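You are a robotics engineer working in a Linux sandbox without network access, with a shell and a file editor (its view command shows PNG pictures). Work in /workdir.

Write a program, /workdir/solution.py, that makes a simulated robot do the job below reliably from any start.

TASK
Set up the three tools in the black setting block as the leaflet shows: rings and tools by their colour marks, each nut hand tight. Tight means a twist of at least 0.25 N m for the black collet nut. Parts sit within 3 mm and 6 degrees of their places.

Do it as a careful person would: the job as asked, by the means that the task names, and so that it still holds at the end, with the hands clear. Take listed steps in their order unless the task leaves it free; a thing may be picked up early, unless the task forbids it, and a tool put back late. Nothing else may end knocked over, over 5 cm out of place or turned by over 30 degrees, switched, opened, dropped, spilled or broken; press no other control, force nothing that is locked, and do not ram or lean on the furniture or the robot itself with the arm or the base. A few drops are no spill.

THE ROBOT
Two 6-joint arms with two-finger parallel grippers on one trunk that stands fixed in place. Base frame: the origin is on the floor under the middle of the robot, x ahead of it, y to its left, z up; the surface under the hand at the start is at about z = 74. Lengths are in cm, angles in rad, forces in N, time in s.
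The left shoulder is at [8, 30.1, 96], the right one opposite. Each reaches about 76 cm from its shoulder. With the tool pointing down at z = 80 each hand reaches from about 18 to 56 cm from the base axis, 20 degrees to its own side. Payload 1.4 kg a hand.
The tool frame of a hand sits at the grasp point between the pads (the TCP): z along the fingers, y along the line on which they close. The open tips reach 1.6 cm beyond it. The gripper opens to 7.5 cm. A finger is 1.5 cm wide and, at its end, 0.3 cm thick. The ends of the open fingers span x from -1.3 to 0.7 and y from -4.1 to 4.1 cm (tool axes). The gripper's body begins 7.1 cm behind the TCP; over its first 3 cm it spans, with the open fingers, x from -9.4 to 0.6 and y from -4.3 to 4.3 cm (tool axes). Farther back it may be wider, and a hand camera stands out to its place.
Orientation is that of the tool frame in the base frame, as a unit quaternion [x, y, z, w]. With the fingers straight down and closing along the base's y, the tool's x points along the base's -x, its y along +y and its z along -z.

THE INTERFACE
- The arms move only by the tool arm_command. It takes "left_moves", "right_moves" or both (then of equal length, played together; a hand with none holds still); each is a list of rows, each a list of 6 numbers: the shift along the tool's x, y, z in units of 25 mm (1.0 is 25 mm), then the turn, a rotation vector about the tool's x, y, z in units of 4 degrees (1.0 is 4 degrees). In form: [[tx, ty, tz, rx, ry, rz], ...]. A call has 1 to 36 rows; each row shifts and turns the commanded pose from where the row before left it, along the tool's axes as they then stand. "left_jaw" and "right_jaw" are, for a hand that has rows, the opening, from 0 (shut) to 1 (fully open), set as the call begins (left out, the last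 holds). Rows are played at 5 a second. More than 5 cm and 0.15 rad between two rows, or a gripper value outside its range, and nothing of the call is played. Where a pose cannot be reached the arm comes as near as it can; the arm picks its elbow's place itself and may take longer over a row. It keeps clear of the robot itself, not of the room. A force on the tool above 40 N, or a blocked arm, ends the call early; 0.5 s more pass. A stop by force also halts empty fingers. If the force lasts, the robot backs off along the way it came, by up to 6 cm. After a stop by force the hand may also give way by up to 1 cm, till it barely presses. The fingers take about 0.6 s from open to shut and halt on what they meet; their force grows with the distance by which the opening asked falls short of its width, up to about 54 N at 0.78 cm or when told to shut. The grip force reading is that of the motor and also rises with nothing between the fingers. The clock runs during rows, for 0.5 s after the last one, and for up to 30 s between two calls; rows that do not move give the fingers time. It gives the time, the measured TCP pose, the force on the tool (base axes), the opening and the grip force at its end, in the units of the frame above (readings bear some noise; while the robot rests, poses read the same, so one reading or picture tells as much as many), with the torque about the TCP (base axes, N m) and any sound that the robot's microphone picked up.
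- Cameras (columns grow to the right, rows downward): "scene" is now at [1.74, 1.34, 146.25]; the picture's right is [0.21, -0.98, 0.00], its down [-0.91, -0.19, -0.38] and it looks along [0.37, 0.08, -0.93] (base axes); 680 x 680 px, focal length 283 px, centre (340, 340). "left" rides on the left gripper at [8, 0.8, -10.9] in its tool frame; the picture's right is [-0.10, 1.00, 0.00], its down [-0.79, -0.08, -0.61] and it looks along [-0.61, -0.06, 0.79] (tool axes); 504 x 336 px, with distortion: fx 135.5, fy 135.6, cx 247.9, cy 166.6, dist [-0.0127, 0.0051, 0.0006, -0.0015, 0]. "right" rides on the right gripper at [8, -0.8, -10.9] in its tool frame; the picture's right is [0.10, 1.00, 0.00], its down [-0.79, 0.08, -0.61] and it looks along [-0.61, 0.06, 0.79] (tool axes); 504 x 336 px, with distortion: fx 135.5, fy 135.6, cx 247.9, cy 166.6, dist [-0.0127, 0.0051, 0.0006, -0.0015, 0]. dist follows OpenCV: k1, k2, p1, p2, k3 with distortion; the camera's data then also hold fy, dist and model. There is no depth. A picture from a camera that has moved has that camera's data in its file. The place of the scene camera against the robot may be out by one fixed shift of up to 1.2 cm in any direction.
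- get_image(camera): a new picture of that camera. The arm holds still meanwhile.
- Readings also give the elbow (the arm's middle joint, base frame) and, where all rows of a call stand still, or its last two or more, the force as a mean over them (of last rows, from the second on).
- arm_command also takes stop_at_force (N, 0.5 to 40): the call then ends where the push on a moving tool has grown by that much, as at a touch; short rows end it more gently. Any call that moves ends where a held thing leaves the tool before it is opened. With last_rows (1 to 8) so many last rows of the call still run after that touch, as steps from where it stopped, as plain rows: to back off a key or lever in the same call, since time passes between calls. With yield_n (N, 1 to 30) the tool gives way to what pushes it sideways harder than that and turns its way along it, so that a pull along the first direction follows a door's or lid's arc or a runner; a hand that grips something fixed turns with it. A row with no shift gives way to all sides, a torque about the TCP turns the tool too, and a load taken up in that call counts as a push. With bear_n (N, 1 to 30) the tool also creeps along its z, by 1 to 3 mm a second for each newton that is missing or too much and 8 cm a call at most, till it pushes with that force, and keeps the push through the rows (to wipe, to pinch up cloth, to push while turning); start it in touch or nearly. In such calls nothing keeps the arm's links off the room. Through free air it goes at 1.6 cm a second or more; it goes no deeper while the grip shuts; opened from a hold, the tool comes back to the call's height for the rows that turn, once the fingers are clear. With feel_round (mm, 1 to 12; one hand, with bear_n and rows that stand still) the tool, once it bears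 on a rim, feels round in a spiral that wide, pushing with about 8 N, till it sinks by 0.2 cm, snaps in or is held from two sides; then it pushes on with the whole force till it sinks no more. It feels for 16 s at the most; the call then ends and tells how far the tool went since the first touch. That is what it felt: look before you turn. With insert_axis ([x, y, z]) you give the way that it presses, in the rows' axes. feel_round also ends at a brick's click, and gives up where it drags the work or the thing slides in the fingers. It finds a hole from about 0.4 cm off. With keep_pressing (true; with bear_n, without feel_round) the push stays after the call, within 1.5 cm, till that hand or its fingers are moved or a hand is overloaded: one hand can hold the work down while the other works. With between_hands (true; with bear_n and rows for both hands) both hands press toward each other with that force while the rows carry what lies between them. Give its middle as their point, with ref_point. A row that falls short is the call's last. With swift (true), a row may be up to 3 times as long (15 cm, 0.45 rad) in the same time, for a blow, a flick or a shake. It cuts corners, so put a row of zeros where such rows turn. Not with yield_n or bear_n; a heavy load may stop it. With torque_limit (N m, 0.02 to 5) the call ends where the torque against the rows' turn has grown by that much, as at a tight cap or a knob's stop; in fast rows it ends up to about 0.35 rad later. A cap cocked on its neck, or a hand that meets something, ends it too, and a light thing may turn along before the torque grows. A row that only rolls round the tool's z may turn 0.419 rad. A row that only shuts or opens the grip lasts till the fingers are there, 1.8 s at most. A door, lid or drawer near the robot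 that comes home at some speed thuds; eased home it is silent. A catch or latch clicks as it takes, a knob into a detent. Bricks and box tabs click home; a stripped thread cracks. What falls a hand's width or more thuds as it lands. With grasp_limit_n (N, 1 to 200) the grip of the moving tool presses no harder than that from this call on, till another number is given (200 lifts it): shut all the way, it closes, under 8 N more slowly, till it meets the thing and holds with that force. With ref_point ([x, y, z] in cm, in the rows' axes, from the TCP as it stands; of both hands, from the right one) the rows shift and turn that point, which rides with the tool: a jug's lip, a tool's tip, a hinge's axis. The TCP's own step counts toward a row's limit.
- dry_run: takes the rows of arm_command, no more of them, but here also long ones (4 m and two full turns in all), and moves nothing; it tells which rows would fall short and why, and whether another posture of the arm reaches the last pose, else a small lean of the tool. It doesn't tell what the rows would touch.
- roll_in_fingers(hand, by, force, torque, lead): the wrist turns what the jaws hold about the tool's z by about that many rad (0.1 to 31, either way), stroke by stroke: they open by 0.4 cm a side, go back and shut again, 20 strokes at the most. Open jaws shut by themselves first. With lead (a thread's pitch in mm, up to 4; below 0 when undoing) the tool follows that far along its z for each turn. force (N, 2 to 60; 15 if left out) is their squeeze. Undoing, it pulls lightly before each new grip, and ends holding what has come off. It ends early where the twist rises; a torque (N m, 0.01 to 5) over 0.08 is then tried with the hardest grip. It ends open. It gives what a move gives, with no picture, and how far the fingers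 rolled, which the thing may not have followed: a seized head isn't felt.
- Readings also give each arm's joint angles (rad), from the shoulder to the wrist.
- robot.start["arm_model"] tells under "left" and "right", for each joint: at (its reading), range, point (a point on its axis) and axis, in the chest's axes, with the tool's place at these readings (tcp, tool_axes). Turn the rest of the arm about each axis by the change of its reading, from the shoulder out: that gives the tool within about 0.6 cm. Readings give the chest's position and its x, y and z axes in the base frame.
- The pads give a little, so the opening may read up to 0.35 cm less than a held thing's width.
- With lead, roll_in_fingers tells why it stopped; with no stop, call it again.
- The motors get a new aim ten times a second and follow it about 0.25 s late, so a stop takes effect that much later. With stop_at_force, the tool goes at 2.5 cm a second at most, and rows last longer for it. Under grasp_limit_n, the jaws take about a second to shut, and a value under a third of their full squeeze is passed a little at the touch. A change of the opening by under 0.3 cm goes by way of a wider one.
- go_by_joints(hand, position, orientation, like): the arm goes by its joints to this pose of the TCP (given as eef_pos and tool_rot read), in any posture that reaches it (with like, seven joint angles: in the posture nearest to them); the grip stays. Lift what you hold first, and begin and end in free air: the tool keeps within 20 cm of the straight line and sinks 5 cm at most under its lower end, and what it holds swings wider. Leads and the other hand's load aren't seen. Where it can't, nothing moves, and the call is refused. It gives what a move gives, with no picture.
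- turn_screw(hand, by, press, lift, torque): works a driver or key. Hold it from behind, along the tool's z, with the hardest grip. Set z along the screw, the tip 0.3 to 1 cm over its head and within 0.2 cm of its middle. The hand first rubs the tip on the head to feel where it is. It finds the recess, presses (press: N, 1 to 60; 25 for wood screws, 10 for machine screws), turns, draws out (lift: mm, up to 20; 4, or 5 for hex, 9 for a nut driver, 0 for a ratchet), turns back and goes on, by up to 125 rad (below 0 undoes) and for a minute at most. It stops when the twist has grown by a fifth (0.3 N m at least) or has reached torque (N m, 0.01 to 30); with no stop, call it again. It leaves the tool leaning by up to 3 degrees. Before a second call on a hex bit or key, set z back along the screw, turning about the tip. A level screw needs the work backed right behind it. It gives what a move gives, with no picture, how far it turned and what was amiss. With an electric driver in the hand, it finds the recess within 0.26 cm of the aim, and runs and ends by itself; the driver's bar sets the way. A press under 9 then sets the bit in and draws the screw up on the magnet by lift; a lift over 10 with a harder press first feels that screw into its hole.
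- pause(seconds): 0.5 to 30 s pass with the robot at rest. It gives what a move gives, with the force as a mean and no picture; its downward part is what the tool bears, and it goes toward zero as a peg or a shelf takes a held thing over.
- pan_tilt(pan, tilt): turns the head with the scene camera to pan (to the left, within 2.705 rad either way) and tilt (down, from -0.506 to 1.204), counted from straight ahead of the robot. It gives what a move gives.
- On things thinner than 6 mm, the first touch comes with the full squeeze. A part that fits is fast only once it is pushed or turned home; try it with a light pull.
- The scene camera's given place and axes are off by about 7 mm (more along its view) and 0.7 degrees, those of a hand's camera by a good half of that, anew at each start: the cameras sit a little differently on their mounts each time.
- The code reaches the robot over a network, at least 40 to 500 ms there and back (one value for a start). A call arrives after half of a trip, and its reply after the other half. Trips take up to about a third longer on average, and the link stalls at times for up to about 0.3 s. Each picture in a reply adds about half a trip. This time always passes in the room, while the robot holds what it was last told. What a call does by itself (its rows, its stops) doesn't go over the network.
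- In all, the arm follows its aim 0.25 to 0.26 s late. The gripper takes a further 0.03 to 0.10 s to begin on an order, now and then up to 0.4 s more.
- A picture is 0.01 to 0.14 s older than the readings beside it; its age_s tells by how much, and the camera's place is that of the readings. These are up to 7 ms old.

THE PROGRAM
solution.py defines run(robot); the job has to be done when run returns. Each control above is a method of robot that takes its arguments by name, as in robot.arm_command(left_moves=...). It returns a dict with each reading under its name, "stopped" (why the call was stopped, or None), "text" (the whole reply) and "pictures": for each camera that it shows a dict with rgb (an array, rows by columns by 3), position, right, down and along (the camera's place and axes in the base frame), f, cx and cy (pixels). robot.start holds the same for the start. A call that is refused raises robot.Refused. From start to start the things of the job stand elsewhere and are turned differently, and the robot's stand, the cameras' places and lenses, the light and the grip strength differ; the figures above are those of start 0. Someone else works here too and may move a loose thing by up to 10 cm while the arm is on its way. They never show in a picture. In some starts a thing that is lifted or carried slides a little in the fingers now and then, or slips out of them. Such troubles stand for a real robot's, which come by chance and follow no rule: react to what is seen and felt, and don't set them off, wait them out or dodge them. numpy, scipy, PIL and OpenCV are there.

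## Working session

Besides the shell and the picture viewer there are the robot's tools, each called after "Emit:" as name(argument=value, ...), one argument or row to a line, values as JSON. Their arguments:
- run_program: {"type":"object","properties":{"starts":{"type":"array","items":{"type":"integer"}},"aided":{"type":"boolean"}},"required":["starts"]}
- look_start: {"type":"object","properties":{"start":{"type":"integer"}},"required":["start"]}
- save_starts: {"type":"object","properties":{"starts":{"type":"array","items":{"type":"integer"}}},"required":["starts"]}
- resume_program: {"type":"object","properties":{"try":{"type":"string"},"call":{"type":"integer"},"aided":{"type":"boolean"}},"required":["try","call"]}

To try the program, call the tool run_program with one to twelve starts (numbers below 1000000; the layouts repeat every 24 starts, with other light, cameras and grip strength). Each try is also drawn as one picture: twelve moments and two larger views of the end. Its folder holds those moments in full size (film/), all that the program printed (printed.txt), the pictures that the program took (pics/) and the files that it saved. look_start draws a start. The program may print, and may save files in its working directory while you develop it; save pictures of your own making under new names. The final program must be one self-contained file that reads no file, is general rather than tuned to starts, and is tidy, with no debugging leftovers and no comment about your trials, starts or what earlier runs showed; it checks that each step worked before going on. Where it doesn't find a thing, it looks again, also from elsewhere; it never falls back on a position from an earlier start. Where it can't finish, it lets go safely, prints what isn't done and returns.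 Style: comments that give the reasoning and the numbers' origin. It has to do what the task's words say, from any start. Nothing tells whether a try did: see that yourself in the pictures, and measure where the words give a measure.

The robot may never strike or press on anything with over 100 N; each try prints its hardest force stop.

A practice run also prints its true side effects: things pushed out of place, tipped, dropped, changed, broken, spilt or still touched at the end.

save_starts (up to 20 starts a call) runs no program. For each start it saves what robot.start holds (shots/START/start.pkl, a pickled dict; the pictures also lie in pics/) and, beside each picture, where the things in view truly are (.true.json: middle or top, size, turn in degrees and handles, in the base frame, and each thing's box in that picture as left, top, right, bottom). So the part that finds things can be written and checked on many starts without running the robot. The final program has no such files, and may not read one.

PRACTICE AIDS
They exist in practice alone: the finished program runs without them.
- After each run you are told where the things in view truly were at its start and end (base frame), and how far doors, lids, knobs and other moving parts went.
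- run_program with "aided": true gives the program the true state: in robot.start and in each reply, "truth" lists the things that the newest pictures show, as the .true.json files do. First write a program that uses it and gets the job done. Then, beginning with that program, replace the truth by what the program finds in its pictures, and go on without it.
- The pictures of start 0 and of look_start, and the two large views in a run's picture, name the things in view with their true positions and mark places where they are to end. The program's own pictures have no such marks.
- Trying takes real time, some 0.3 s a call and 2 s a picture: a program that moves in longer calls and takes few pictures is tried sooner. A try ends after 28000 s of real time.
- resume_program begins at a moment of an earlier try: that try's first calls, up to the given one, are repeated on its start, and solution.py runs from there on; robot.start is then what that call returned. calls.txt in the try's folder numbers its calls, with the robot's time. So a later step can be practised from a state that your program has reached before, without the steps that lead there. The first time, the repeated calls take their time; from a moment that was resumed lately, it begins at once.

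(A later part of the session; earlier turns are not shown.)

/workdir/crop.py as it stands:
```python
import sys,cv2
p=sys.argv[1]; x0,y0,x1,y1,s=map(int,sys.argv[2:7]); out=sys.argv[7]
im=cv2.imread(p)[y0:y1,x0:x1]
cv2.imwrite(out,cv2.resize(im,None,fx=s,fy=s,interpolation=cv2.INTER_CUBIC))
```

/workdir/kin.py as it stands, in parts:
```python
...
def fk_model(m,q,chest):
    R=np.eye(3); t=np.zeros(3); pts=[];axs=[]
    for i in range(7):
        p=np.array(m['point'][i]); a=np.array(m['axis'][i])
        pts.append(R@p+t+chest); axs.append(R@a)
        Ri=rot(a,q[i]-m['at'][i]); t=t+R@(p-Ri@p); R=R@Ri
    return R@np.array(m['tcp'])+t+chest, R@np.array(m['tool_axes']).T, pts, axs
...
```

```bash
cd /workdir; ls runs/004_start0 runs/004_start0/*/ | tr '\n' ' '; cut -c1-700 runs/004_start0/printed.txt | head -60; head -5 runs/004_start0/calls.txt | cut -c1-300; cat runs/004_start0/pics/*left.true.json | head -c 600; cat > mont.py <<'E'
import sys,cv2,numpy as np
out=sys.argv[1]; cols=int(sys.argv[2]); s=float(sys.argv[3]); fs=sys.argv[4:]
ims=[]
for f in fs:
    im=cv2.imread(f); im=cv2.resize(im,None,fx=s,fy=s,interpolation=cv2.INTER_CUBIC if s>1 else cv2.INTER_AREA)
    cv2.putText(im,f.split('/')[-1][:-4],(5,15),0,.5,(0,255,255),1); ims.append(im)
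H=max(i.shape[0] for i in ims);W=max(i.shape[1] for i in ims)
ims=[cv2.copyMakeBorder(i,0,H-i.shape[0],0,W-i.shape[1],0) for i in ims]
while len(ims)%cols: ims.append(np.zeros_like(ims[0]))
cv2.imwrite(out,np.vstack([np.hstack(ims[i:i+cols]) for i in range(0,len(ims),cols)]))
E
python3 mont.py tmp/a.png 3 1.3 $(ls runs/004_start0/pics/*{left,right}.png | grep -v 000_)
```

```text
runs/004_start0: calls.txt film film.png pics printed.txt solution.py  runs/004_start0/film/: 00_0s.png 01_6s.png 02_6s.png 03_11s.png 04_16s.png 05_22s.png 06_22s.png 07_29s.png 08_34s.png 09_34s.png 10_34s.png 11_34s.png  runs/004_start0/pics/: 000_left.json 000_left.png 000_right.json 000_right.png 000_scene.json 000_scene.png 002_left.json 002_left.png 004_left.json 004_left.png 007_left.json 007_left.png 009_left.json 009_left.png 011_left.json 011_left.png 014_left.json 014_left.png 016_left.json 016_left.png 020_left.json 020_left.png 022_left.json 022_left.png 024_left.json 024_left.png 028_right.json 028_right.png 030_right.json 030_right.png 034_right.json 034_right.png 037_right.json 037_right.png 039_scene.json 039_scene.png /workdir/runs/004_start0 ['.link', 'solution.py', 'printed.txt', 'pics'] 3.13.15 (main, Aug  5 2026, 12:25:43) [GCC 15.3.0] 2
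['Refused', 'start']
dict_keys(['stopped', 'text', 'time', 'left_eef_pos', 'left_tool_rot', 'left_wrist_force', 'left_ft_torque', 'left_opening', 'left_grip_force', 'left_joint angles', 'left_elbow', 'right_eef_pos', 'right_tool_rot', 'right_wrist_force', 'right_ft_torque', 'right_opening', 'right_grip_force', 'right_joint angles', 'right_elbow', 'chest position', 'chest axes', 'head pan, tilt', 'truth', 'pictures', 'arm_model'])
[{'name': 'bare collet chuck', 'centre': [42.0, 32.3, 78.9], 'size': [6.3, 5.3, 9.8], 'yaw': -50.0, 'tilt': 0, 'foot_top_z': [74.0, 83.8]}, {'name': 'red marker ring', 'centre': [31.3, 35.5, 74.7], 'size': [5.3, 5.3, 1.4], 'yaw': -123.0, 'tilt': 0, 'foot_top_z': [74.0, 75.4]}, {'name': 'spring collet', 'centre': [36.8, -23.3, 75.7], 'size': [2.5, 2.5, 3.4], 'yaw': 47.0, 'tilt': 0, 'foot_top_z': [74.0, 77.4]}, {'name': 'twist drill', 'centre': [55.4, -18.7, 80.2], 'size': [1.2, 1.2, 11.4], 'yaw': 14.0, 'tilt': 0, 'foot_top_z': [74.5, 85.9]}, {'name': 'bare collet chuck', 'centre': [51.8, 51.2, 78.9], 'size': [6.3, 5.3, 9.8], 'yaw': 7.0, 'tilt': 0, 'foot_top_z': [74.0, 83.8]}, {'name': 'yellow
go left [ 36.  20. 100.] 0 20 -> [35.95, 20.01, 100.03] [-0.319  0.661 -0.173] [1.4, 1.0, 1.9] 1.6 None [] real 1.18
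time: 1.6
left_eef_pos: [35.95, 20.01, 100.03]
left_tool_rot: [0.001, 0.986, -0.003, 0.168]
left_wrist_force: [1.4, 1.0, 1.9]
left_ft_torque: [-0.02, 0.06, -0.07]
left_opening: 7.5
left_grip_force: 0.0
left_joint angles: [0.333, 0.028, 0.0, 1.712, 1.08, 1.674, 0.314]
left_elbow: [8.6, 29.11, 122.39]
right_eef_pos: [30.29, -39.03, 99.88]
right_tool_rot: [0.002, 1.0, -0.006, -0.005]
right_wrist_force: [0.6, -0.8, 0.1]
right_ft_torque: [0.0, 0.03, -0.04]
right_opening: 7.5
right_grip_force: 0.0
right_joint angles: [-0.297, 0.115, 0.0, 1.63, 1.401, 1.585, -0.295]
right_elbow: [10.81, -31.5, 122.2]
left joints allow a turn about the tool's z of: [2.443, -1.745]
chest position: [-0.01, -0.0, 95.99]
chest axes: [[1.0, 0.0, 0.0], [0.0, 1.0, 0.0], [0.0, 0.0, 1.0]]
head pan, tilt: [0.209, 1.182]
pic left None ['stopped', 'text', 'taken', 'truth', 'pictures'] 1.09
taken
[{'name': 'bare collet chuck', 'centre': [42.0, 32.3, 78.9], 'size': [6.3, 5.3, 9.8], 'yaw': -50.0, 'tilt': 0, 'foot_top_z': [74.0, 83.8]}, {'name': 'red marker ring', 'centre': [31.3, 35.5, 74.7], 'size': [5.3, 5.3, 1.4], 'yaw': -123.0, 'tilt': 0, 'foot_top_z': [74.0, 75.4]}, {'name': 'spring collet', 'centre': [36.8, -23.3, 75.7], 'size': [2.5, 2.5, 3.4], 'yaw': 47.0, 'tilt': 0, 'foot_top_z': [74.0, 77.4]}, {'name': 'twist drill', 'centre': [55.4, -18.7, 80.2], 'size': [1.2, 1.2, 11.4], 'yaw': 14.0, 'tilt': 0, 'foot_top_z': [74.5, 85.9]}, {'name': 'bare collet chuck', 'centre': [51.8, 51.2, 78.9], 'size': [6.3, 5.3, 9.8], 'yaw': 7.0, 'tilt': 0, 'foot_top_z': [74.0, 83.8]}, {'name': 'yellow
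go left [ 52.  19. 100.] 0 50 -> [51.75, 18.85, 100.61] [-0.886 -0.567 -0.54 ] [-1.9, 0.8, 1.0] 3.6 None [] real 1.23
pic left None ['stopped', 'text', 'taken', 'truth', 'pictures'] 0.94
go left [ 64.  25. 100.] 0 75 -> [63.58, 24.97, 100.0] [-0.23   0.687  0.112] [-3.0, 0.2, 0.4] 5.5 None [] real 1.26
pic left None ['stopped', 'text', 'taken', 'truth', 'pictures'] 1.23
go left [ 64.  10. 100.] -10 75 -> [63.93, 10.37, 100.49] [-0.096 -0.55  -0.308] [-4.8, 2.9, -1.0] 7.4 None [] real 1.13
pic left None ['stopped', 'text', 'taken', 'truth', 'pictures'] 0.9
go left [64. 18. 90.] 0 80 -> [64.22, 17.53, 90.94] [-0.071 -0.432 -0.807] [0.8, -0.6, 1.5] 9.2 None [] real 1.63
pic left None ['stopped', 'text', 'taken', 'truth', 'pictures'] 0.82
go left [52. 19. 92.] 0 50 -> [52.0, 19.28, 91.15] [0.671 0.61  0.187] [3.0, -0.6, -1.3] 10.9 None [] real 1.34
pic left None ['stopped', 'text', 'taken', 'truth', 'pictures'] 1.25
go left [50. 19. 84.] 0 30 -> [49.89, 19.09, 84.23] [ 0.038 -0.741 -0.583] [-3.7, 0.7, 0.4] 12.3 None [] real 1.37
pic left None ['stopped', 'text', 'taken', 'truth', 'pictures'] 0.99
go left [50. 19. 95.] 0 30 -> [49.74, 19.06, 93.9] [ 0.591  0.927 -0.435] [-0.5, 0.7, -2.6] 14.0 None [] real 1.33
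go left [44. 32. 90.] 0 30 -> [44.06, 32.12, 89.78] [0.051 0.455 0.251] [2.5, 0.2, 0.9] 15.9 None [] real 1.39
pic left None ['stopped', 'text', 'taken', 'truth', 'pictures'] 1.23
go left [40. 32. 90.] 0 0 -> [39.72, 32.02, 90.17] [-0.344 -0.344  0.115] [-4.5, -0.1, -0.6] 17.6 None [] real 1.2
pic left None ['stopped', 'text', 'taken', 'truth', 'pictures'] 1.04
go left [36. 32. 88.] 0 50 -> [36.09, 31.97, 88.07] [0.104 0.458 0.048] [1.5, -0.5, 0.1] 20.2 None [] real 1.48
pic left None ['stopped', 'text', 'taken', 'truth', 'pictures'] 0.99
go left [ 36.  32. 100.] 0 20 -> [35.79, 32.0, 99.92] [-0.378 -0.394  0.166] [-3.2, -0.4, -2.9] 22.1 None [] real 1.22
go right [ 36. -20.  95.] 0 20 -> [36.11, -20.16, 95.64] [ 0.544 -0.507  0.212] [0.3, -0.6, 1.0] 24.4 None [] real 2.09
pic right None ['stopped', 'text', 'taken', 'truth', 'pictures'] 1.14
go right [36. -8. 83.] 30 30 -> [36.44, -8.2, 83.56] [ 0.403 -0.58  -0.901] [0.1, -0.6, 1.6] 26.5 None [] real 1.62
pic right None ['stopped', 'text', 'taken', 'truth', 'pictures'] 0.93
go right [ 36. -23.  90.] 0 30 -> [35.85, -22.73, 89.52] [-0.016  0.455  0.945] [1.4, 1.0, -1.8] 28.5 None [] real 1.18
go right [ 36. -23.  81.] 0 30 -> [36.15, -22.83, 81.47] [ 0.324 -0.49   0.561] [-1.4, 0.6, 2.8] 29.9 None [] real 1.47
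pic right None ['stopped', 'text', 'taken', 'truth', 'pictures'] 0.85
go right [ 36. -23.  92.] 0 30 -> [35.79, -23.0, 91.52] [-0.008  0.676  0.473] [-0.1, -0.4, -1.5] 31.6 None [] real 0.96
go right [ 50. -16.  90.] 0 50 -> [49.69, -16.16, 90.01] [ 0.256  0.306 -0.007] [-0.4, -0.5, 0.7] 33.5 None [] real 1.14
pic right None ['stopped', 'text', 'taken', 'truth', 'pictures'] 0.93
pic scene None ['stopped', 'text', 'taken', 'truth', 'pictures'] 1.28
1 1.6 s arm_command
2 1.6 s get_image
3 3.6 s arm_command
4 3.6 s get_image
5 5.5 s arm_commandcat: 'runs/004_start0/pics/*left.true.json': No such file or directory
```

View /workdir/tmp/a.png

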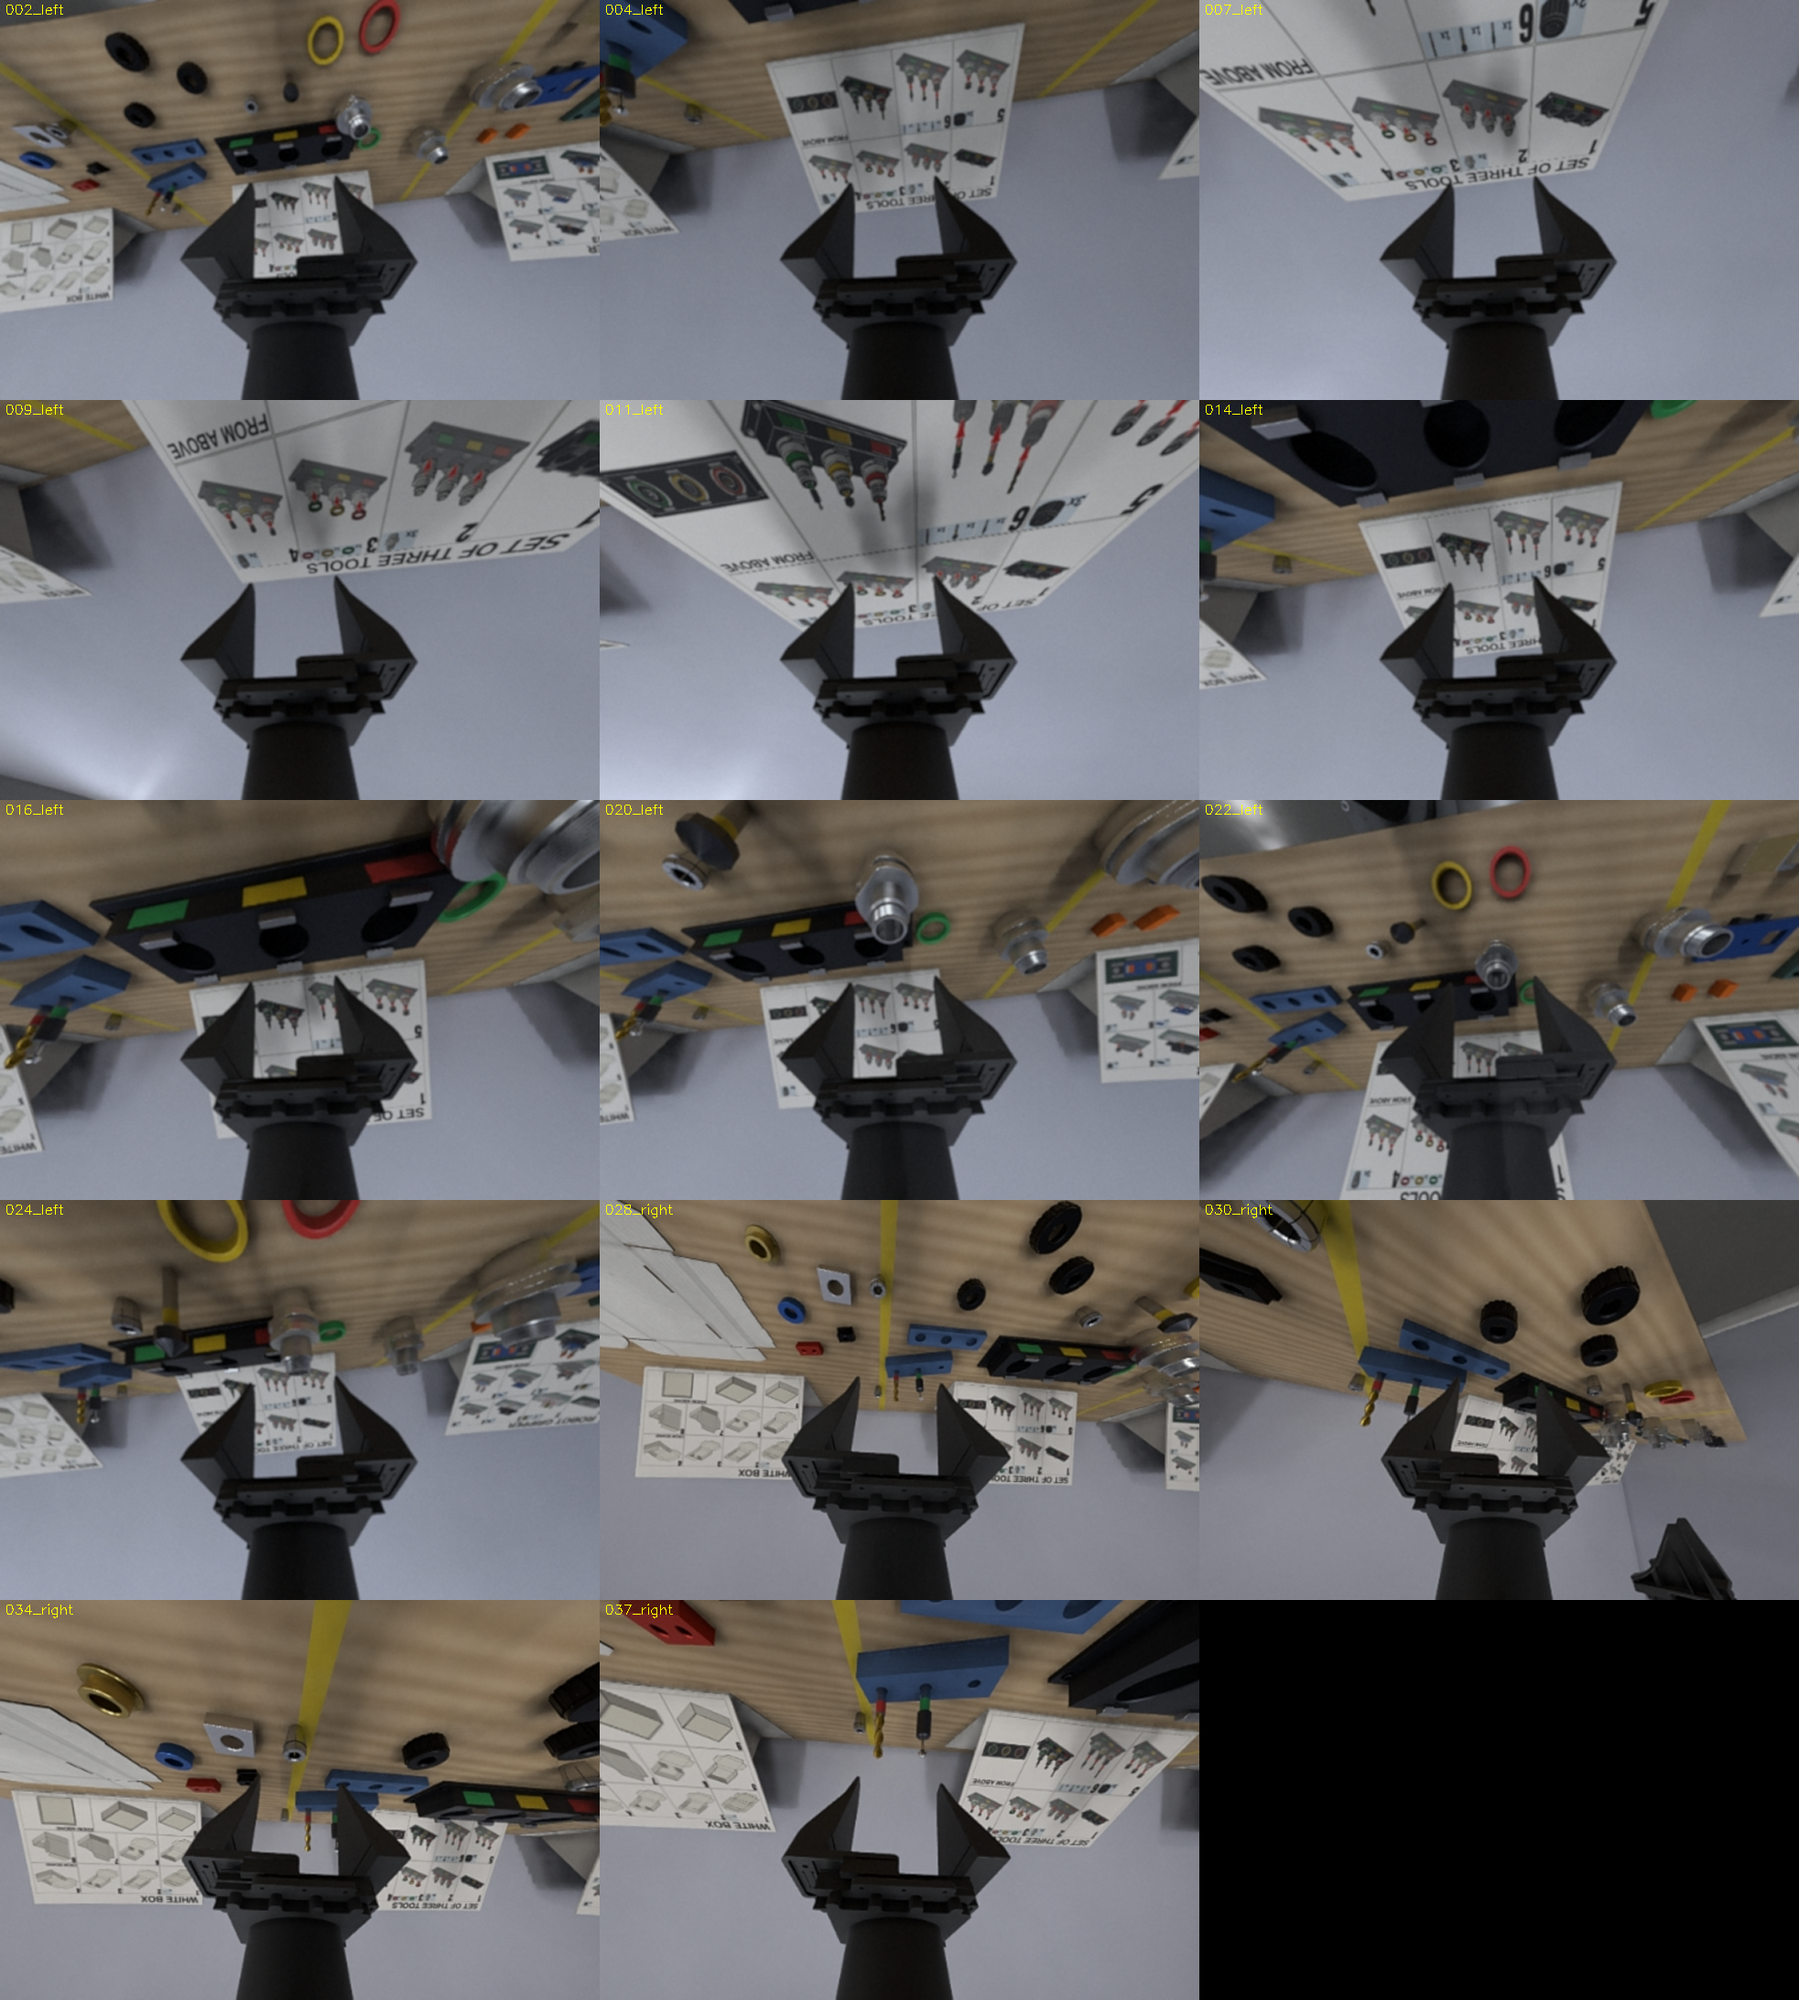

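```bash
cd /workdir; mkdir -p src
cat > src/a_kin.py <<'E'
import numpy as np
import cv2
from scipy.spatial.transform import Rotation

HANDS = ("left", "right")
SIDE = {"left": 1.0, "right": -1.0}
EX, EY, EZ = np.eye(3)
TABLE = 74.0


def rot(v):
    """Rotation matrix of a rotation vector (rad)."""
    return cv2.Rodrigues(np.asarray(v, float))[0]


def rotvec(R):
    return Rotation.from_matrix(R).as_rotvec()


def pose(R, p):
    T = np.eye(4)
    T[:3, :3], T[:3, 3] = R, p
    return T


def inv(T):
    return pose(T[:3, :3].T, -T[:3, :3].T @ T[:3, 3])


def apply(T, P):
    return np.asarray(P, float) @ T[:3, :3].T + T[:3, 3]


def wrap(a, period=2 * np.pi):
    return (a + period / 2) % period - period / 2


def rz(a):
    c, s = np.cos(a), np.sin(a)
    return np.array([[c, -s, 0], [s, c, 0], [0, 0, 1.0]])


def ry(a):
    c, s = np.cos(a), np.sin(a)
    return np.array([[c, 0, s], [0, 1.0, 0], [-s, 0, c]])


def rx(a):
    c, s = np.cos(a), np.sin(a)
    return np.array([[1.0, 0, 0], [0, c, -s], [0, s, c]])


def attitude(yaw, lean):
    """Tool axes with the closing line level, leaning out by `lean` toward the heading `yaw`."""
    return rz(yaw) @ ry(np.pi - lean)


UPPER, FORE, FORE_RISE = 26.4, np.hypot(24.5, 6.0), np.arctan2(6.0, 24.5)
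WRIST, HAND, CRANK = 7.4, 16.63, 4.4
Q_LOW = np.array([-2.583, -1.536, 0.035, -1.536, 0.035, -2.059])
Q_HIGH = np.array([3.019, 2.059, 3.054, 1.536, 3.107, 2.059])


def chain(hand, q):
    """Points and axes of the six joints, and the tool's pose."""
    s = SIDE[hand]
    R1 = rz(-s * q[0])
    p1 = np.array([6.0, 30.0 * s, 96.0])
    p2 = p1 + 2.0 * R1[:, 0]
    p3 = p2 + UPPER * (R1 @ ry(q[1]))[:, 2]
    p4 = p3 + FORE * (R1 @ ry(q[1] + q[2] - np.pi / 2 - FORE_RISE))[:, 0]
    R4 = R1 @ ry(q[1] + q[2] + q[3] - np.pi / 2)
    p5 = p4 + WRIST * R4[:, 0]
    R5 = R4 @ rz(s * (q[4] - np.pi / 2))
    R = R5 @ rx(-s * q[5]) @ ry(np.pi / 2)
    tcp = p5 + HAND * R[:, 2] + CRANK * R[:, 0]
    points = np.array([p1, p2, p3, p4, p5, p5])
    axes = np.array([-s * EZ, R1[:, 1], R1[:, 1], R1[:, 1], s * R4[:, 2], -s * R5[:, 0]])
    return points, axes, pose(R, tcp)


def forward(hand, q):
    return chain(hand, q)[2]


def inverse(hand, T):
    """Joint angles for a tool pose (elbow up), or None beyond the arm's length."""
    s = SIDE[hand]
    R = T[:3, :3]
    w = T[:3, 3] - HAND * R[:, 2] - CRANK * R[:, 0] - [6.0, 30.0 * s, 96.0]
    heading = np.arctan2(w[1], w[0])
    L = rz(-heading) @ R
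    swing = np.arcsin(np.clip(L[1, 2], -1, 1))
    pitch = np.arctan2(-L[2, 2], L[0, 2])
    r = np.hypot(w[0], w[1]) - 2.0 - WRIST * np.cos(pitch)
    h = w[2] + WRIST * np.sin(pitch)
    c = (r * r + h * h - UPPER ** 2 - FORE ** 2) / (2 * UPPER * FORE)
    if abs(c) > 1:
        return None
    bend = np.arccos(c)
    q1 = np.arctan2(r, h) - np.arctan2(FORE * np.sin(bend), UPPER + FORE * c)
    q2 = bend + FORE_RISE
    X = (ry(pitch) @ rz(swing)).T @ L @ ry(-np.pi / 2)
    return np.array([-s * heading, q1, q2, wrap(pitch + np.pi / 2 - q1 - q2),
                     np.pi / 2 + s * swing, -s * np.arctan2(X[2, 1], X[1, 1])])
E
cat > /tmp/t.py <<'E'
exec(open('/workdir/src/a_kin.py').read())
import pickle,kin
np.set_printoptions(precision=3,suppress=True)
d=pickle.load(open('shots/3/start.pkl','rb'))
rng=np.random.default_rng(0)
for h in HANDS:
    for i in range(3):
        q=np.array([0,.5,1.4,.5,1.57,0])+rng.uniform(-.7,.7,6)
        p,R,_,_=kin.fk_model(d['arm_model'][h],np.insert(q,2,0),np.array([0,0,96.]))
        T=forward(h,q); print(T[:3,3]-p,rotvec(T[:3,:3]@R.T),inverse(h,T)-q)
print(attitude(0,0),attitude(0,.5))
for s in range(0,24,3):
    d=pickle.load(open(f'shots/{s}/start.pkl','rb')); print(d['chest position'],d['chest axes'], d['pictures']['scene']['f'],d['pictures']['scene']['position'],d['head pan, tilt'])
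    for h in HANDS:
        c=d['pictures'][h]; T=pose(Rotation.from_quat(d[h+'_tool_rot']).as_matrix(),d[h+'_eef_pos'])
        C=pose(np.array([c['right'],c['down'],c['along']]).T,c['position']); M=inv(T)@C
        print('  ',h,M[:3,3],np.degrees(rotvec(M[:3,:3])),c['f'],c['fy'],c['cx'],c['cy'],c['dist'], forward(h,np.delete(d[h+'_joint angles'],2))[:3,3]-T[:3,3])
E
PYTHONPATH=. python3 /tmp/t.py
```

```text
Traceback (most recent call last):
  File "/tmp/t.py", line 1, in <module>
    exec(open('/workdir/src/a_kin.py').read())
    ~~~~^^^^^^^^^^^^^^^^^^^^^^^^^^^^^^^^^^^^^^
  File "<string>", line 2, in <module>
ModuleNotFoundError: No module named 'cv2'
```

```bash
cd /workdir; cp /tmp/t.py t.py; python3 t.py
```

```text
[ 0.001 -0.004  0.008] [ 0.  0. -0.] [-0.  0. -0.  0.  0.  0.]
[ 0.002  0.    -0.001] [-0.  0. -0.] [-0.  0. -0.  0.  0. -0.]
[ 0.003 -0.004  0.004] [ 0.  0. -0.] [-0.  0.  0. -0.  0. -0.]
[ 0.001  0.006 -0.005] [0. 0. 0.] [-0.  0. -0.  0.  0. -0.]
[-0.003  0.001 -0.005] [-0.  0. -0.] [ 0.  0.  0. -0.  0.  0.]
[-0.003  0.006 -0.007] [0. 0. 0.] [ 0. -0.  0. -0.  0.  0.]
[[-1.  0.  0.]
 [ 0.  1.  0.]
 [-0.  0. -1.]] [[-0.878  0.     0.479]
 [ 0.     1.     0.   ]
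 [-0.479  0.    -0.878]]
[-0.01, -0.0, 95.99] [[1.0, 0.0, 0.0], [0.0, 1.0, 0.0], [0.0, 0.0, 1.0]] 282.7 [  1.74   1.34 146.25] [0.209, 1.182]
   left [  8.126   0.929 -10.891] [-28.317 -31.448  91.713] 135.5 135.6 247.9 166.6 [-0.013  0.005  0.001 -0.002  0.   ] [ 0.014  0.04  -0.005]
   right [  8.038  -0.795 -11.062] [-30.485 -27.764  81.013] 135.5 135.6 247.9 166.6 [-0.013  0.005  0.001 -0.002  0.   ] [ 0.017 -0.008  0.017]
[0.03, 0.01, 96.0] [[1.0, 0.0, 0.0], [0.0, 1.0, 0.0], [0.0, 0.0, 1.0]] 267.6 [  3.71  -1.18 147.94] [-0.141, 0.956]
   left [  7.981   0.673 -10.881] [-28.4   -31.28   91.794] 135.5 135.6 247.9 166.6 [-0.013  0.005  0.001 -0.002  0.   ] [ 0.005 -0.013 -0.001]
   right [  7.955  -0.762 -11.019] [-30.431 -27.682  81.12 ] 135.5 135.6 247.9 166.6 [-0.013  0.005  0.001 -0.002  0.   ] [-0.003  0.022 -0.006]
[-0.0, 0.02, 95.99] [[1.0, 0.0, 0.0], [0.0, 1.0, 0.0], [0.0, 0.0, 1.0]] 260.8 [  2.44   1.6  146.8 ] [0.223, 1.101]
   left [  7.812   0.817 -10.902] [-28.459 -31.314  91.746] 135.5 135.6 247.9 166.6 [-0.013  0.005  0.001 -0.002  0.   ] [ 0.003 -0.013  0.029]
   right [  7.988  -0.719 -11.068] [-30.516 -27.778  81.126] 135.5 135.6 247.9 166.6 [-0.013  0.005  0.001 -0.002  0.   ] [ 0.004  0.02  -0.005]
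[-0.01, 0.02, 95.99] [[1.0, 0.0, 0.0], [0.0, 1.0, 0.0], [0.0, 0.0, 1.0]] 274.3 [  3.98  -2.48 148.59] [-0.281, 0.881]
   left [  8.074   0.927 -10.891] [-28.414 -31.276  91.707] 135.5 135.6 247.9 166.6 [-0.013  0.005  0.001 -0.002  0.   ] [-0.015  0.023 -0.031]
   right [  8.021  -0.8   -11.053] [-30.608 -27.679  81.164] 135.5 135.6 247.9 166.6 [-0.013  0.005  0.001 -0.002  0.   ] [ 0.045 -0.001  0.018]
[0.0, -0.01, 96.0] [[1.0, 0.0, 0.0], [0.0, 1.0, 0.0], [0.0, 0.0, 1.0]] 262.1 [  2.02   0.87 146.39] [0.129, 1.162]
   left [  7.912   0.609 -10.913] [-28.438 -31.313  91.772] 135.5 135.6 247.9 166.6 [-0.013  0.005  0.001 -0.002  0.   ] [-0.011  0.015  0.036]
   right [  7.969  -0.797 -11.102] [-30.471 -27.665  81.133] 135.5 135.6 247.9 166.6 [-0.013  0.005  0.001 -0.002  0.   ] [-0.016  0.013  0.008]
[-0.01, -0.0, 96.01] [[1.0, 0.0, 0.0], [0.0, 1.0, 0.0], [0.0, 0.0, 1.0]] 280.3 [  3.44   0.82 147.61] [0.101, 0.997]
   left [  7.899   0.928 -10.874] [-28.44  -31.46   91.695] 135.5 135.6 247.9 166.6 [-0.013  0.005  0.001 -0.002  0.   ] [-0.002 -0.04   0.02 ]
   right [  8.014  -0.735 -11.08 ] [-30.518 -27.841  80.956] 135.5 135.6 247.9 166.6 [-0.013  0.005  0.001 -0.002  0.   ] [ 0.003 -0.01  -0.034]
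[0.01, -0.01, 95.99] [[1.0, 0.0, 0.0], [0.0, 1.0, 0.0], [0.0, 0.0, 1.0]] 267.7 [  3.29   0.04 147.41] [0.005, 1.021]
   left [  8.156   0.835 -10.908] [-28.291 -31.39   91.719] 135.5 135.6 247.9 166.6 [-0.013  0.005  0.001 -0.002  0.   ] [-0.006 -0.005  0.038]
   right [  8.061  -0.797 -11.067] [-30.534 -27.804  80.993] 135.5 135.6 247.9 166.6 [-0.013  0.005  0.001 -0.002  0.   ] [0.003 0.003 0.004]
[0.02, 0.02, 96.0] [[1.0, 0.0, 0.0], [0.0, 1.0, 0.0], [0.0, 0.0, 1.0]] 322.0 [  4.04   2.1  148.54] [0.239, 0.888]
   left [  7.925   0.895 -10.913] [-28.456 -31.321  91.802] 135.5 135.6 247.9 166.6 [-0.013  0.005  0.001 -0.002  0.   ] [ 0.002  0.008 -0.008]
   right [  7.996  -0.777 -11.062] [-30.623 -27.542  81.008] 135.5 135.6 247.9 166.6 [-0.013  0.005  0.001 -0.002  0.   ] [-0.026 -0.001  0.02 ]
```

```bash
cd /workdir; cat > src/dev_log.py <<'E'

import pickle as _pk, time as _tm
class Rec:
    """development only: records every call"""
    def __init__(s, robot):
        s._r = robot; s.start = robot.start; s.Refused = robot.Refused; s.n = 0
        s._f = open('log.pkl', 'wb'); s._put('start', {}, robot.start)
    def _put(s, name, k, r):
        r = dict(r); r.pop('text', None) if name in ('get_image',) else None
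        r['pictures'] = {c: {a: b for a, b in p.items() if a != 'rgb'} for c, p in r.get('pictures', {}).items()}
        _pk.dump((s.n, name, k, r), s._f); s._f.flush()
    def note(s, **k):
        _pk.dump((s.n, 'note', k, {}), s._f); s._f.flush()
    def __getattr__(s, name):
        def f(**k):
            s.n += 1
            r = getattr(s._r, name)(**k); s._put(name, k, r); return r
        return f
E
cat > src/exp1.py <<'E'
def mkrows(T0,T1,v=3.5,w=7):
    rv=rotvec(T0[:3,:3].T@T1[:3,:3]); d=T1[:3,3]-T0[:3,3]
    n=int(max(1,np.ceil(np.linalg.norm(d)/v),np.ceil(np.degrees(np.linalg.norm(rv))/w)))
    out=[];R=T0[:3,:3]
    for i in range(n):
        out.append([*(R.T@d/n/2.5),*(np.degrees(rv)/n/4)]); R=R@rot(rv/n)
    return [[float(x) for x in r] for r in out]
def run(robot):
    robot=Rec(robot); s=robot.start
    cmd={h:pose(Rotation.from_quat(s[h+'_tool_rot']).as_matrix(),s[h+'_eef_pos']) for h in HANDS}
    def goT(h,T,**k):
        r=robot.arm_command(**{h+'_moves':mkrows(cmd[h],T)},**k); cmd[h]=T; robot.note(cmd=T,hand=h); return r
    def go(h,p,yaw,lean,**k): return goT(h,pose(attitude(np.radians(yaw),np.radians(lean)),p),**k)
    rng=np.random.default_rng(1)
    for h in HANDS: go(h,[25,48*SIDE[h],104],SIDE[h]*20,0)
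    robot.pan_tilt(pan=0.0,tilt=1.0); robot.get_image(camera='scene')
    for h in HANDS:
        sd=SIDE[h]; n=0
        while n<22:
            p=np.array([rng.uniform(28,56),sd*rng.uniform(-12,40),rng.uniform(92,101)])
            lean=rng.uniform(0,35); yaw=np.degrees(np.arctan2(p[1]-30*sd,p[0]-6))+rng.uniform(-35,35)
            q=inverse(h,pose(attitude(np.radians(yaw),np.radians(lean)),p))
            if q is None or (q<Q_LOW+.1).any() or (q>Q_HIGH-.1).any() or q[2]<.6: continue
            go(h,p,yaw,lean); robot.get_image(camera=h); n+=1
        go(h,[42,10*sd,95],-25*sd,20)
        for d in ([1,0,0],[0,1,0],[0,0,1]):
            for sg in (1,1,1,1,-1,-1,-1,-1):
                T=cmd[h].copy(); T[:3,3]+=np.array(d)*.3*sg; goT(h,T)
        robot.pause(seconds=3)
        go(h,[25,48*SIDE[h],104],SIDE[h]*20,0)
E
cat src/a_kin.py src/dev_log.py src/exp1.py > solution.py
```

```text
(no output)
```

Emit:
run_program(
  starts=[0,7,11],
  aided=true,
)

```text
start 0: the program ran to its end; ended at 156 s after 146 calls; force stops 0; side effects: none; picture: runs/005_start0/film.png
truly, at the start (base frame, cm): bare collet chuck middle [42.0, 32.3, 78.9], turned -50.0 degrees; red marker ring middle [31.3, 35.5, 74.7], turned -123.0 degrees; spring collet middle [36.8, -23.3, 75.7], turned 47.0 degrees; twist drill middle [55.4, -18.7, 80.2], turned 14.0 degrees; bare collet chuck middle [51.8, 51.2, 78.9], turned 7.0 degrees; yellow marker ring middle [31.7, 27.6, 74.7], turned 179.0 degrees; spring collet middle [38.1, 13.9, 75.7], turned -164.0 degrees; countersink middle [35.5, 21.4, 78.3], turned 43.0 degrees; bare collet chuck middle [40.9, 57.2, 78.9], turned -52.0 degrees; green marker ring middle [50.8, 38.6, 74.7], turned 73.0 degrees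; spring collet middle [67.2, -23.4, 75.7], turned -154.0 degrees; edge finder middle [54.1, -13.4, 80.1], turned 14.0 degrees; black collet nut middle [33.1, 5.4, 75.2], turned -90.0 degrees; black collet nut middle [28.8, -1.7, 75.2], turned -47.0 degrees; black collet nut middle [37.1, -8.1, 75.2], turned 96.0 degrees; brass bush middle [33.9, -39.1, 75.0], turned -90.0 degrees
truly, at the end (base frame, cm): bare collet chuck middle [42.0, 32.3, 78.9], turned -50.0 degrees; red marker ring middle [31.3, 35.5, 74.7], turned -123.0 degrees; spring collet middle [36.8, -23.3, 75.7], turned 47.0 degrees; twist drill middle [55.4, -18.7, 80.2], turned 14.0 degrees; bare collet chuck middle [51.8, 51.2, 78.9], turned 7.0 degrees; yellow marker ring middle [31.7, 27.6, 74.7], turned 179.0 degrees; spring collet middle [38.1, 13.9, 75.7], turned -164.0 degrees; countersink middle [35.5, 21.4, 78.3], turned 43.0 degrees; bare collet chuck middle [40.9, 57.2, 78.9], turned -52.0 degrees; green marker ring middle [50.8, 38.6, 74.7], turned 73.0 degrees; spring collet middle [67.2, -23.4, 75.7], turned -154.0 degrees; edge finder middle [54.1, -13.4, 80.1], turned 14.0 degrees; black collet nut middle [33.1, 5.4, 75.2], turned -90.0 degrees; black collet nut middle [28.8, -1.7, 75.2], turned -47.0 degrees; black collet nut middle [37.1, -8.1, 75.2], turned 96.0 degrees; brass bush middle [33.9, -39.1, 75.0], turned -90.0 degrees

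start 7: the program ran to its end; ended at 179 s after 146 calls; force stops 0; side effects: none; picture: runs/005_start7/film.png
truly, at the start (base frame, cm): bare collet chuck middle [56.2, 30.4, 78.9], turned -19.0 degrees; red marker ring middle [40.2, 25.2, 74.7], turned 62.0 degrees; spring collet middle [47.4, 5.6, 75.7], turned 158.0 degrees; twist drill middle [66.8, -32.5, 80.2], turned -22.0 degrees; bare collet chuck middle [69.8, 31.2, 78.9], turned 155.0 degrees; yellow marker ring middle [51.8, 17.7, 74.7], turned -19.0 degrees; spring collet middle [56.3, -38.9, 75.7], turned -148.0 degrees; countersink middle [48.1, -29.2, 78.3], turned -152.0 degrees; bare collet chuck middle [74.6, 42.4, 78.9], turned 179.0 degrees; green marker ring middle [43.5, 41.4, 74.7], turned -60.0 degrees; spring collet middle [47.7, -7.3, 75.7], turned 178.0 degrees; edge finder middle [68.8, -27.4, 80.1], turned -22.0 degrees; black collet nut middle [40.1, 7.6, 75.2], turned -170.0 degrees; black collet nut middle [41.7, -6.2, 75.2], turned -160.0 degrees; black collet nut middle [44.9, -22.5, 75.2], turned 49.0 degrees; aluminium gripper finger middle [43.9, 50.9, 77.1], turned -90.0 degrees
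truly, at the end (base frame, cm): bare collet chuck middle [56.2, 30.4, 78.9], turned -19.0 degrees; red marker ring middle [40.2, 25.2, 74.7], turned 62.0 degrees; spring collet middle [47.4, 5.6, 75.7], turned 158.0 degrees; twist drill middle [66.8, -32.5, 80.2], turned -22.0 degrees; bare collet chuck middle [69.8, 31.2, 78.9], turned 155.0 degrees; yellow marker ring middle [51.8, 17.7, 74.7], turned -19.0 degrees; spring collet middle [56.3, -38.9, 75.7], turned -148.0 degrees; countersink middle [48.1, -29.2, 78.3], turned -152.0 degrees; bare collet chuck middle [74.6, 42.4, 78.9], turned 179.0 degrees; green marker ring middle [43.5, 41.4, 74.7], turned -60.0 degrees; spring collet middle [47.7, -7.3, 75.7], turned 178.0 degrees; edge finder middle [68.8, -27.4, 80.1], turned -22.0 degrees; black collet nut middle [40.1, 7.6, 75.2], turned -170.0 degrees; black collet nut middle [41.7, -6.2, 75.2], turned -160.0 degrees; black collet nut middle [44.9, -22.5, 75.2], turned 49.0 degrees; aluminium gripper finger middle [43.9, 50.9, 77.1], turned -90.0 degrees

start 11: the program ran to its end; ended at 201 s after 146 calls; force stops 0; side effects: none; picture: runs/005_start11/film.png
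truly, at the start (base frame, cm): bare collet chuck middle [57.7, 7.2, 78.9], turned -102.0 degrees; red marker ring middle [34.2, 14.9, 74.7], turned 77.0 degrees; spring collet middle [57.7, -50.1, 75.7], turned -122.0 degrees; twist drill middle [56.7, -29.9, 80.2], turned -11.0 degrees; bare collet chuck middle [44.0, 25.1, 78.9], turned 50.0 degrees; yellow marker ring middle [47.3, 13.8, 74.7], turned -158.0 degrees; spring collet middle [27.8, -18.9, 75.7], turned -54.0 degrees; countersink middle [40.3, -12.4, 78.3], turned -16.0 degrees; bare collet chuck middle [62.7, 20.9, 78.9], turned 42.0 degrees; green marker ring middle [32.2, 26.7, 74.7], turned 9.0 degrees; spring collet middle [39.0, -27.0, 75.7], turned 91.0 degrees; edge finder middle [57.8, -24.5, 80.1], turned -11.0 degrees; black collet nut middle [38.8, -18.8, 75.2], turned -152.0 degrees; black collet nut middle [33.8, -26.6, 75.2], turned 91.0 degrees; black collet nut middle [33.1, -43.6, 75.2], turned -103.0 degrees; aluminium gripper finger middle [33.9, 40.9, 77.1], turned -90.0 degrees
truly, at the end (base frame, cm): bare collet chuck middle [57.7, 7.2, 78.9], turned -102.0 degrees; red marker ring middle [34.2, 14.9, 74.7], turned 77.0 degrees; spring collet middle [57.7, -50.1, 75.7], turned -122.0 degrees; twist drill middle [56.7, -29.9, 80.2], turned -11.0 degrees; bare collet chuck middle [44.0, 25.1, 78.9], turned 50.0 degrees; yellow marker ring middle [47.3, 13.8, 74.7], turned -158.0 degrees; spring collet middle [27.8, -18.9, 75.7], turned -54.0 degrees; countersink middle [40.3, -12.4, 78.3], turned -16.0 degrees; bare collet chuck middle [62.7, 20.9, 78.9], turned 42.0 degrees; green marker ring middle [32.2, 26.7, 74.7], turned 9.0 degrees; spring collet middle [39.0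, -27.0, 75.7], turned 91.0 degrees; edge finder middle [57.8, -24.5, 80.1], turned -11.0 degrees; black collet nut middle [38.8, -18.8, 75.2], turned -152.0 degrees; black collet nut middle [33.8, -26.6, 75.2], turned 91.0 degrees; black collet nut middle [33.1, -43.6, 75.2], turned -103.0 degrees; aluminium gripper finger middle [33.9, 47.9, 77.1], turned -90.0 degrees
```

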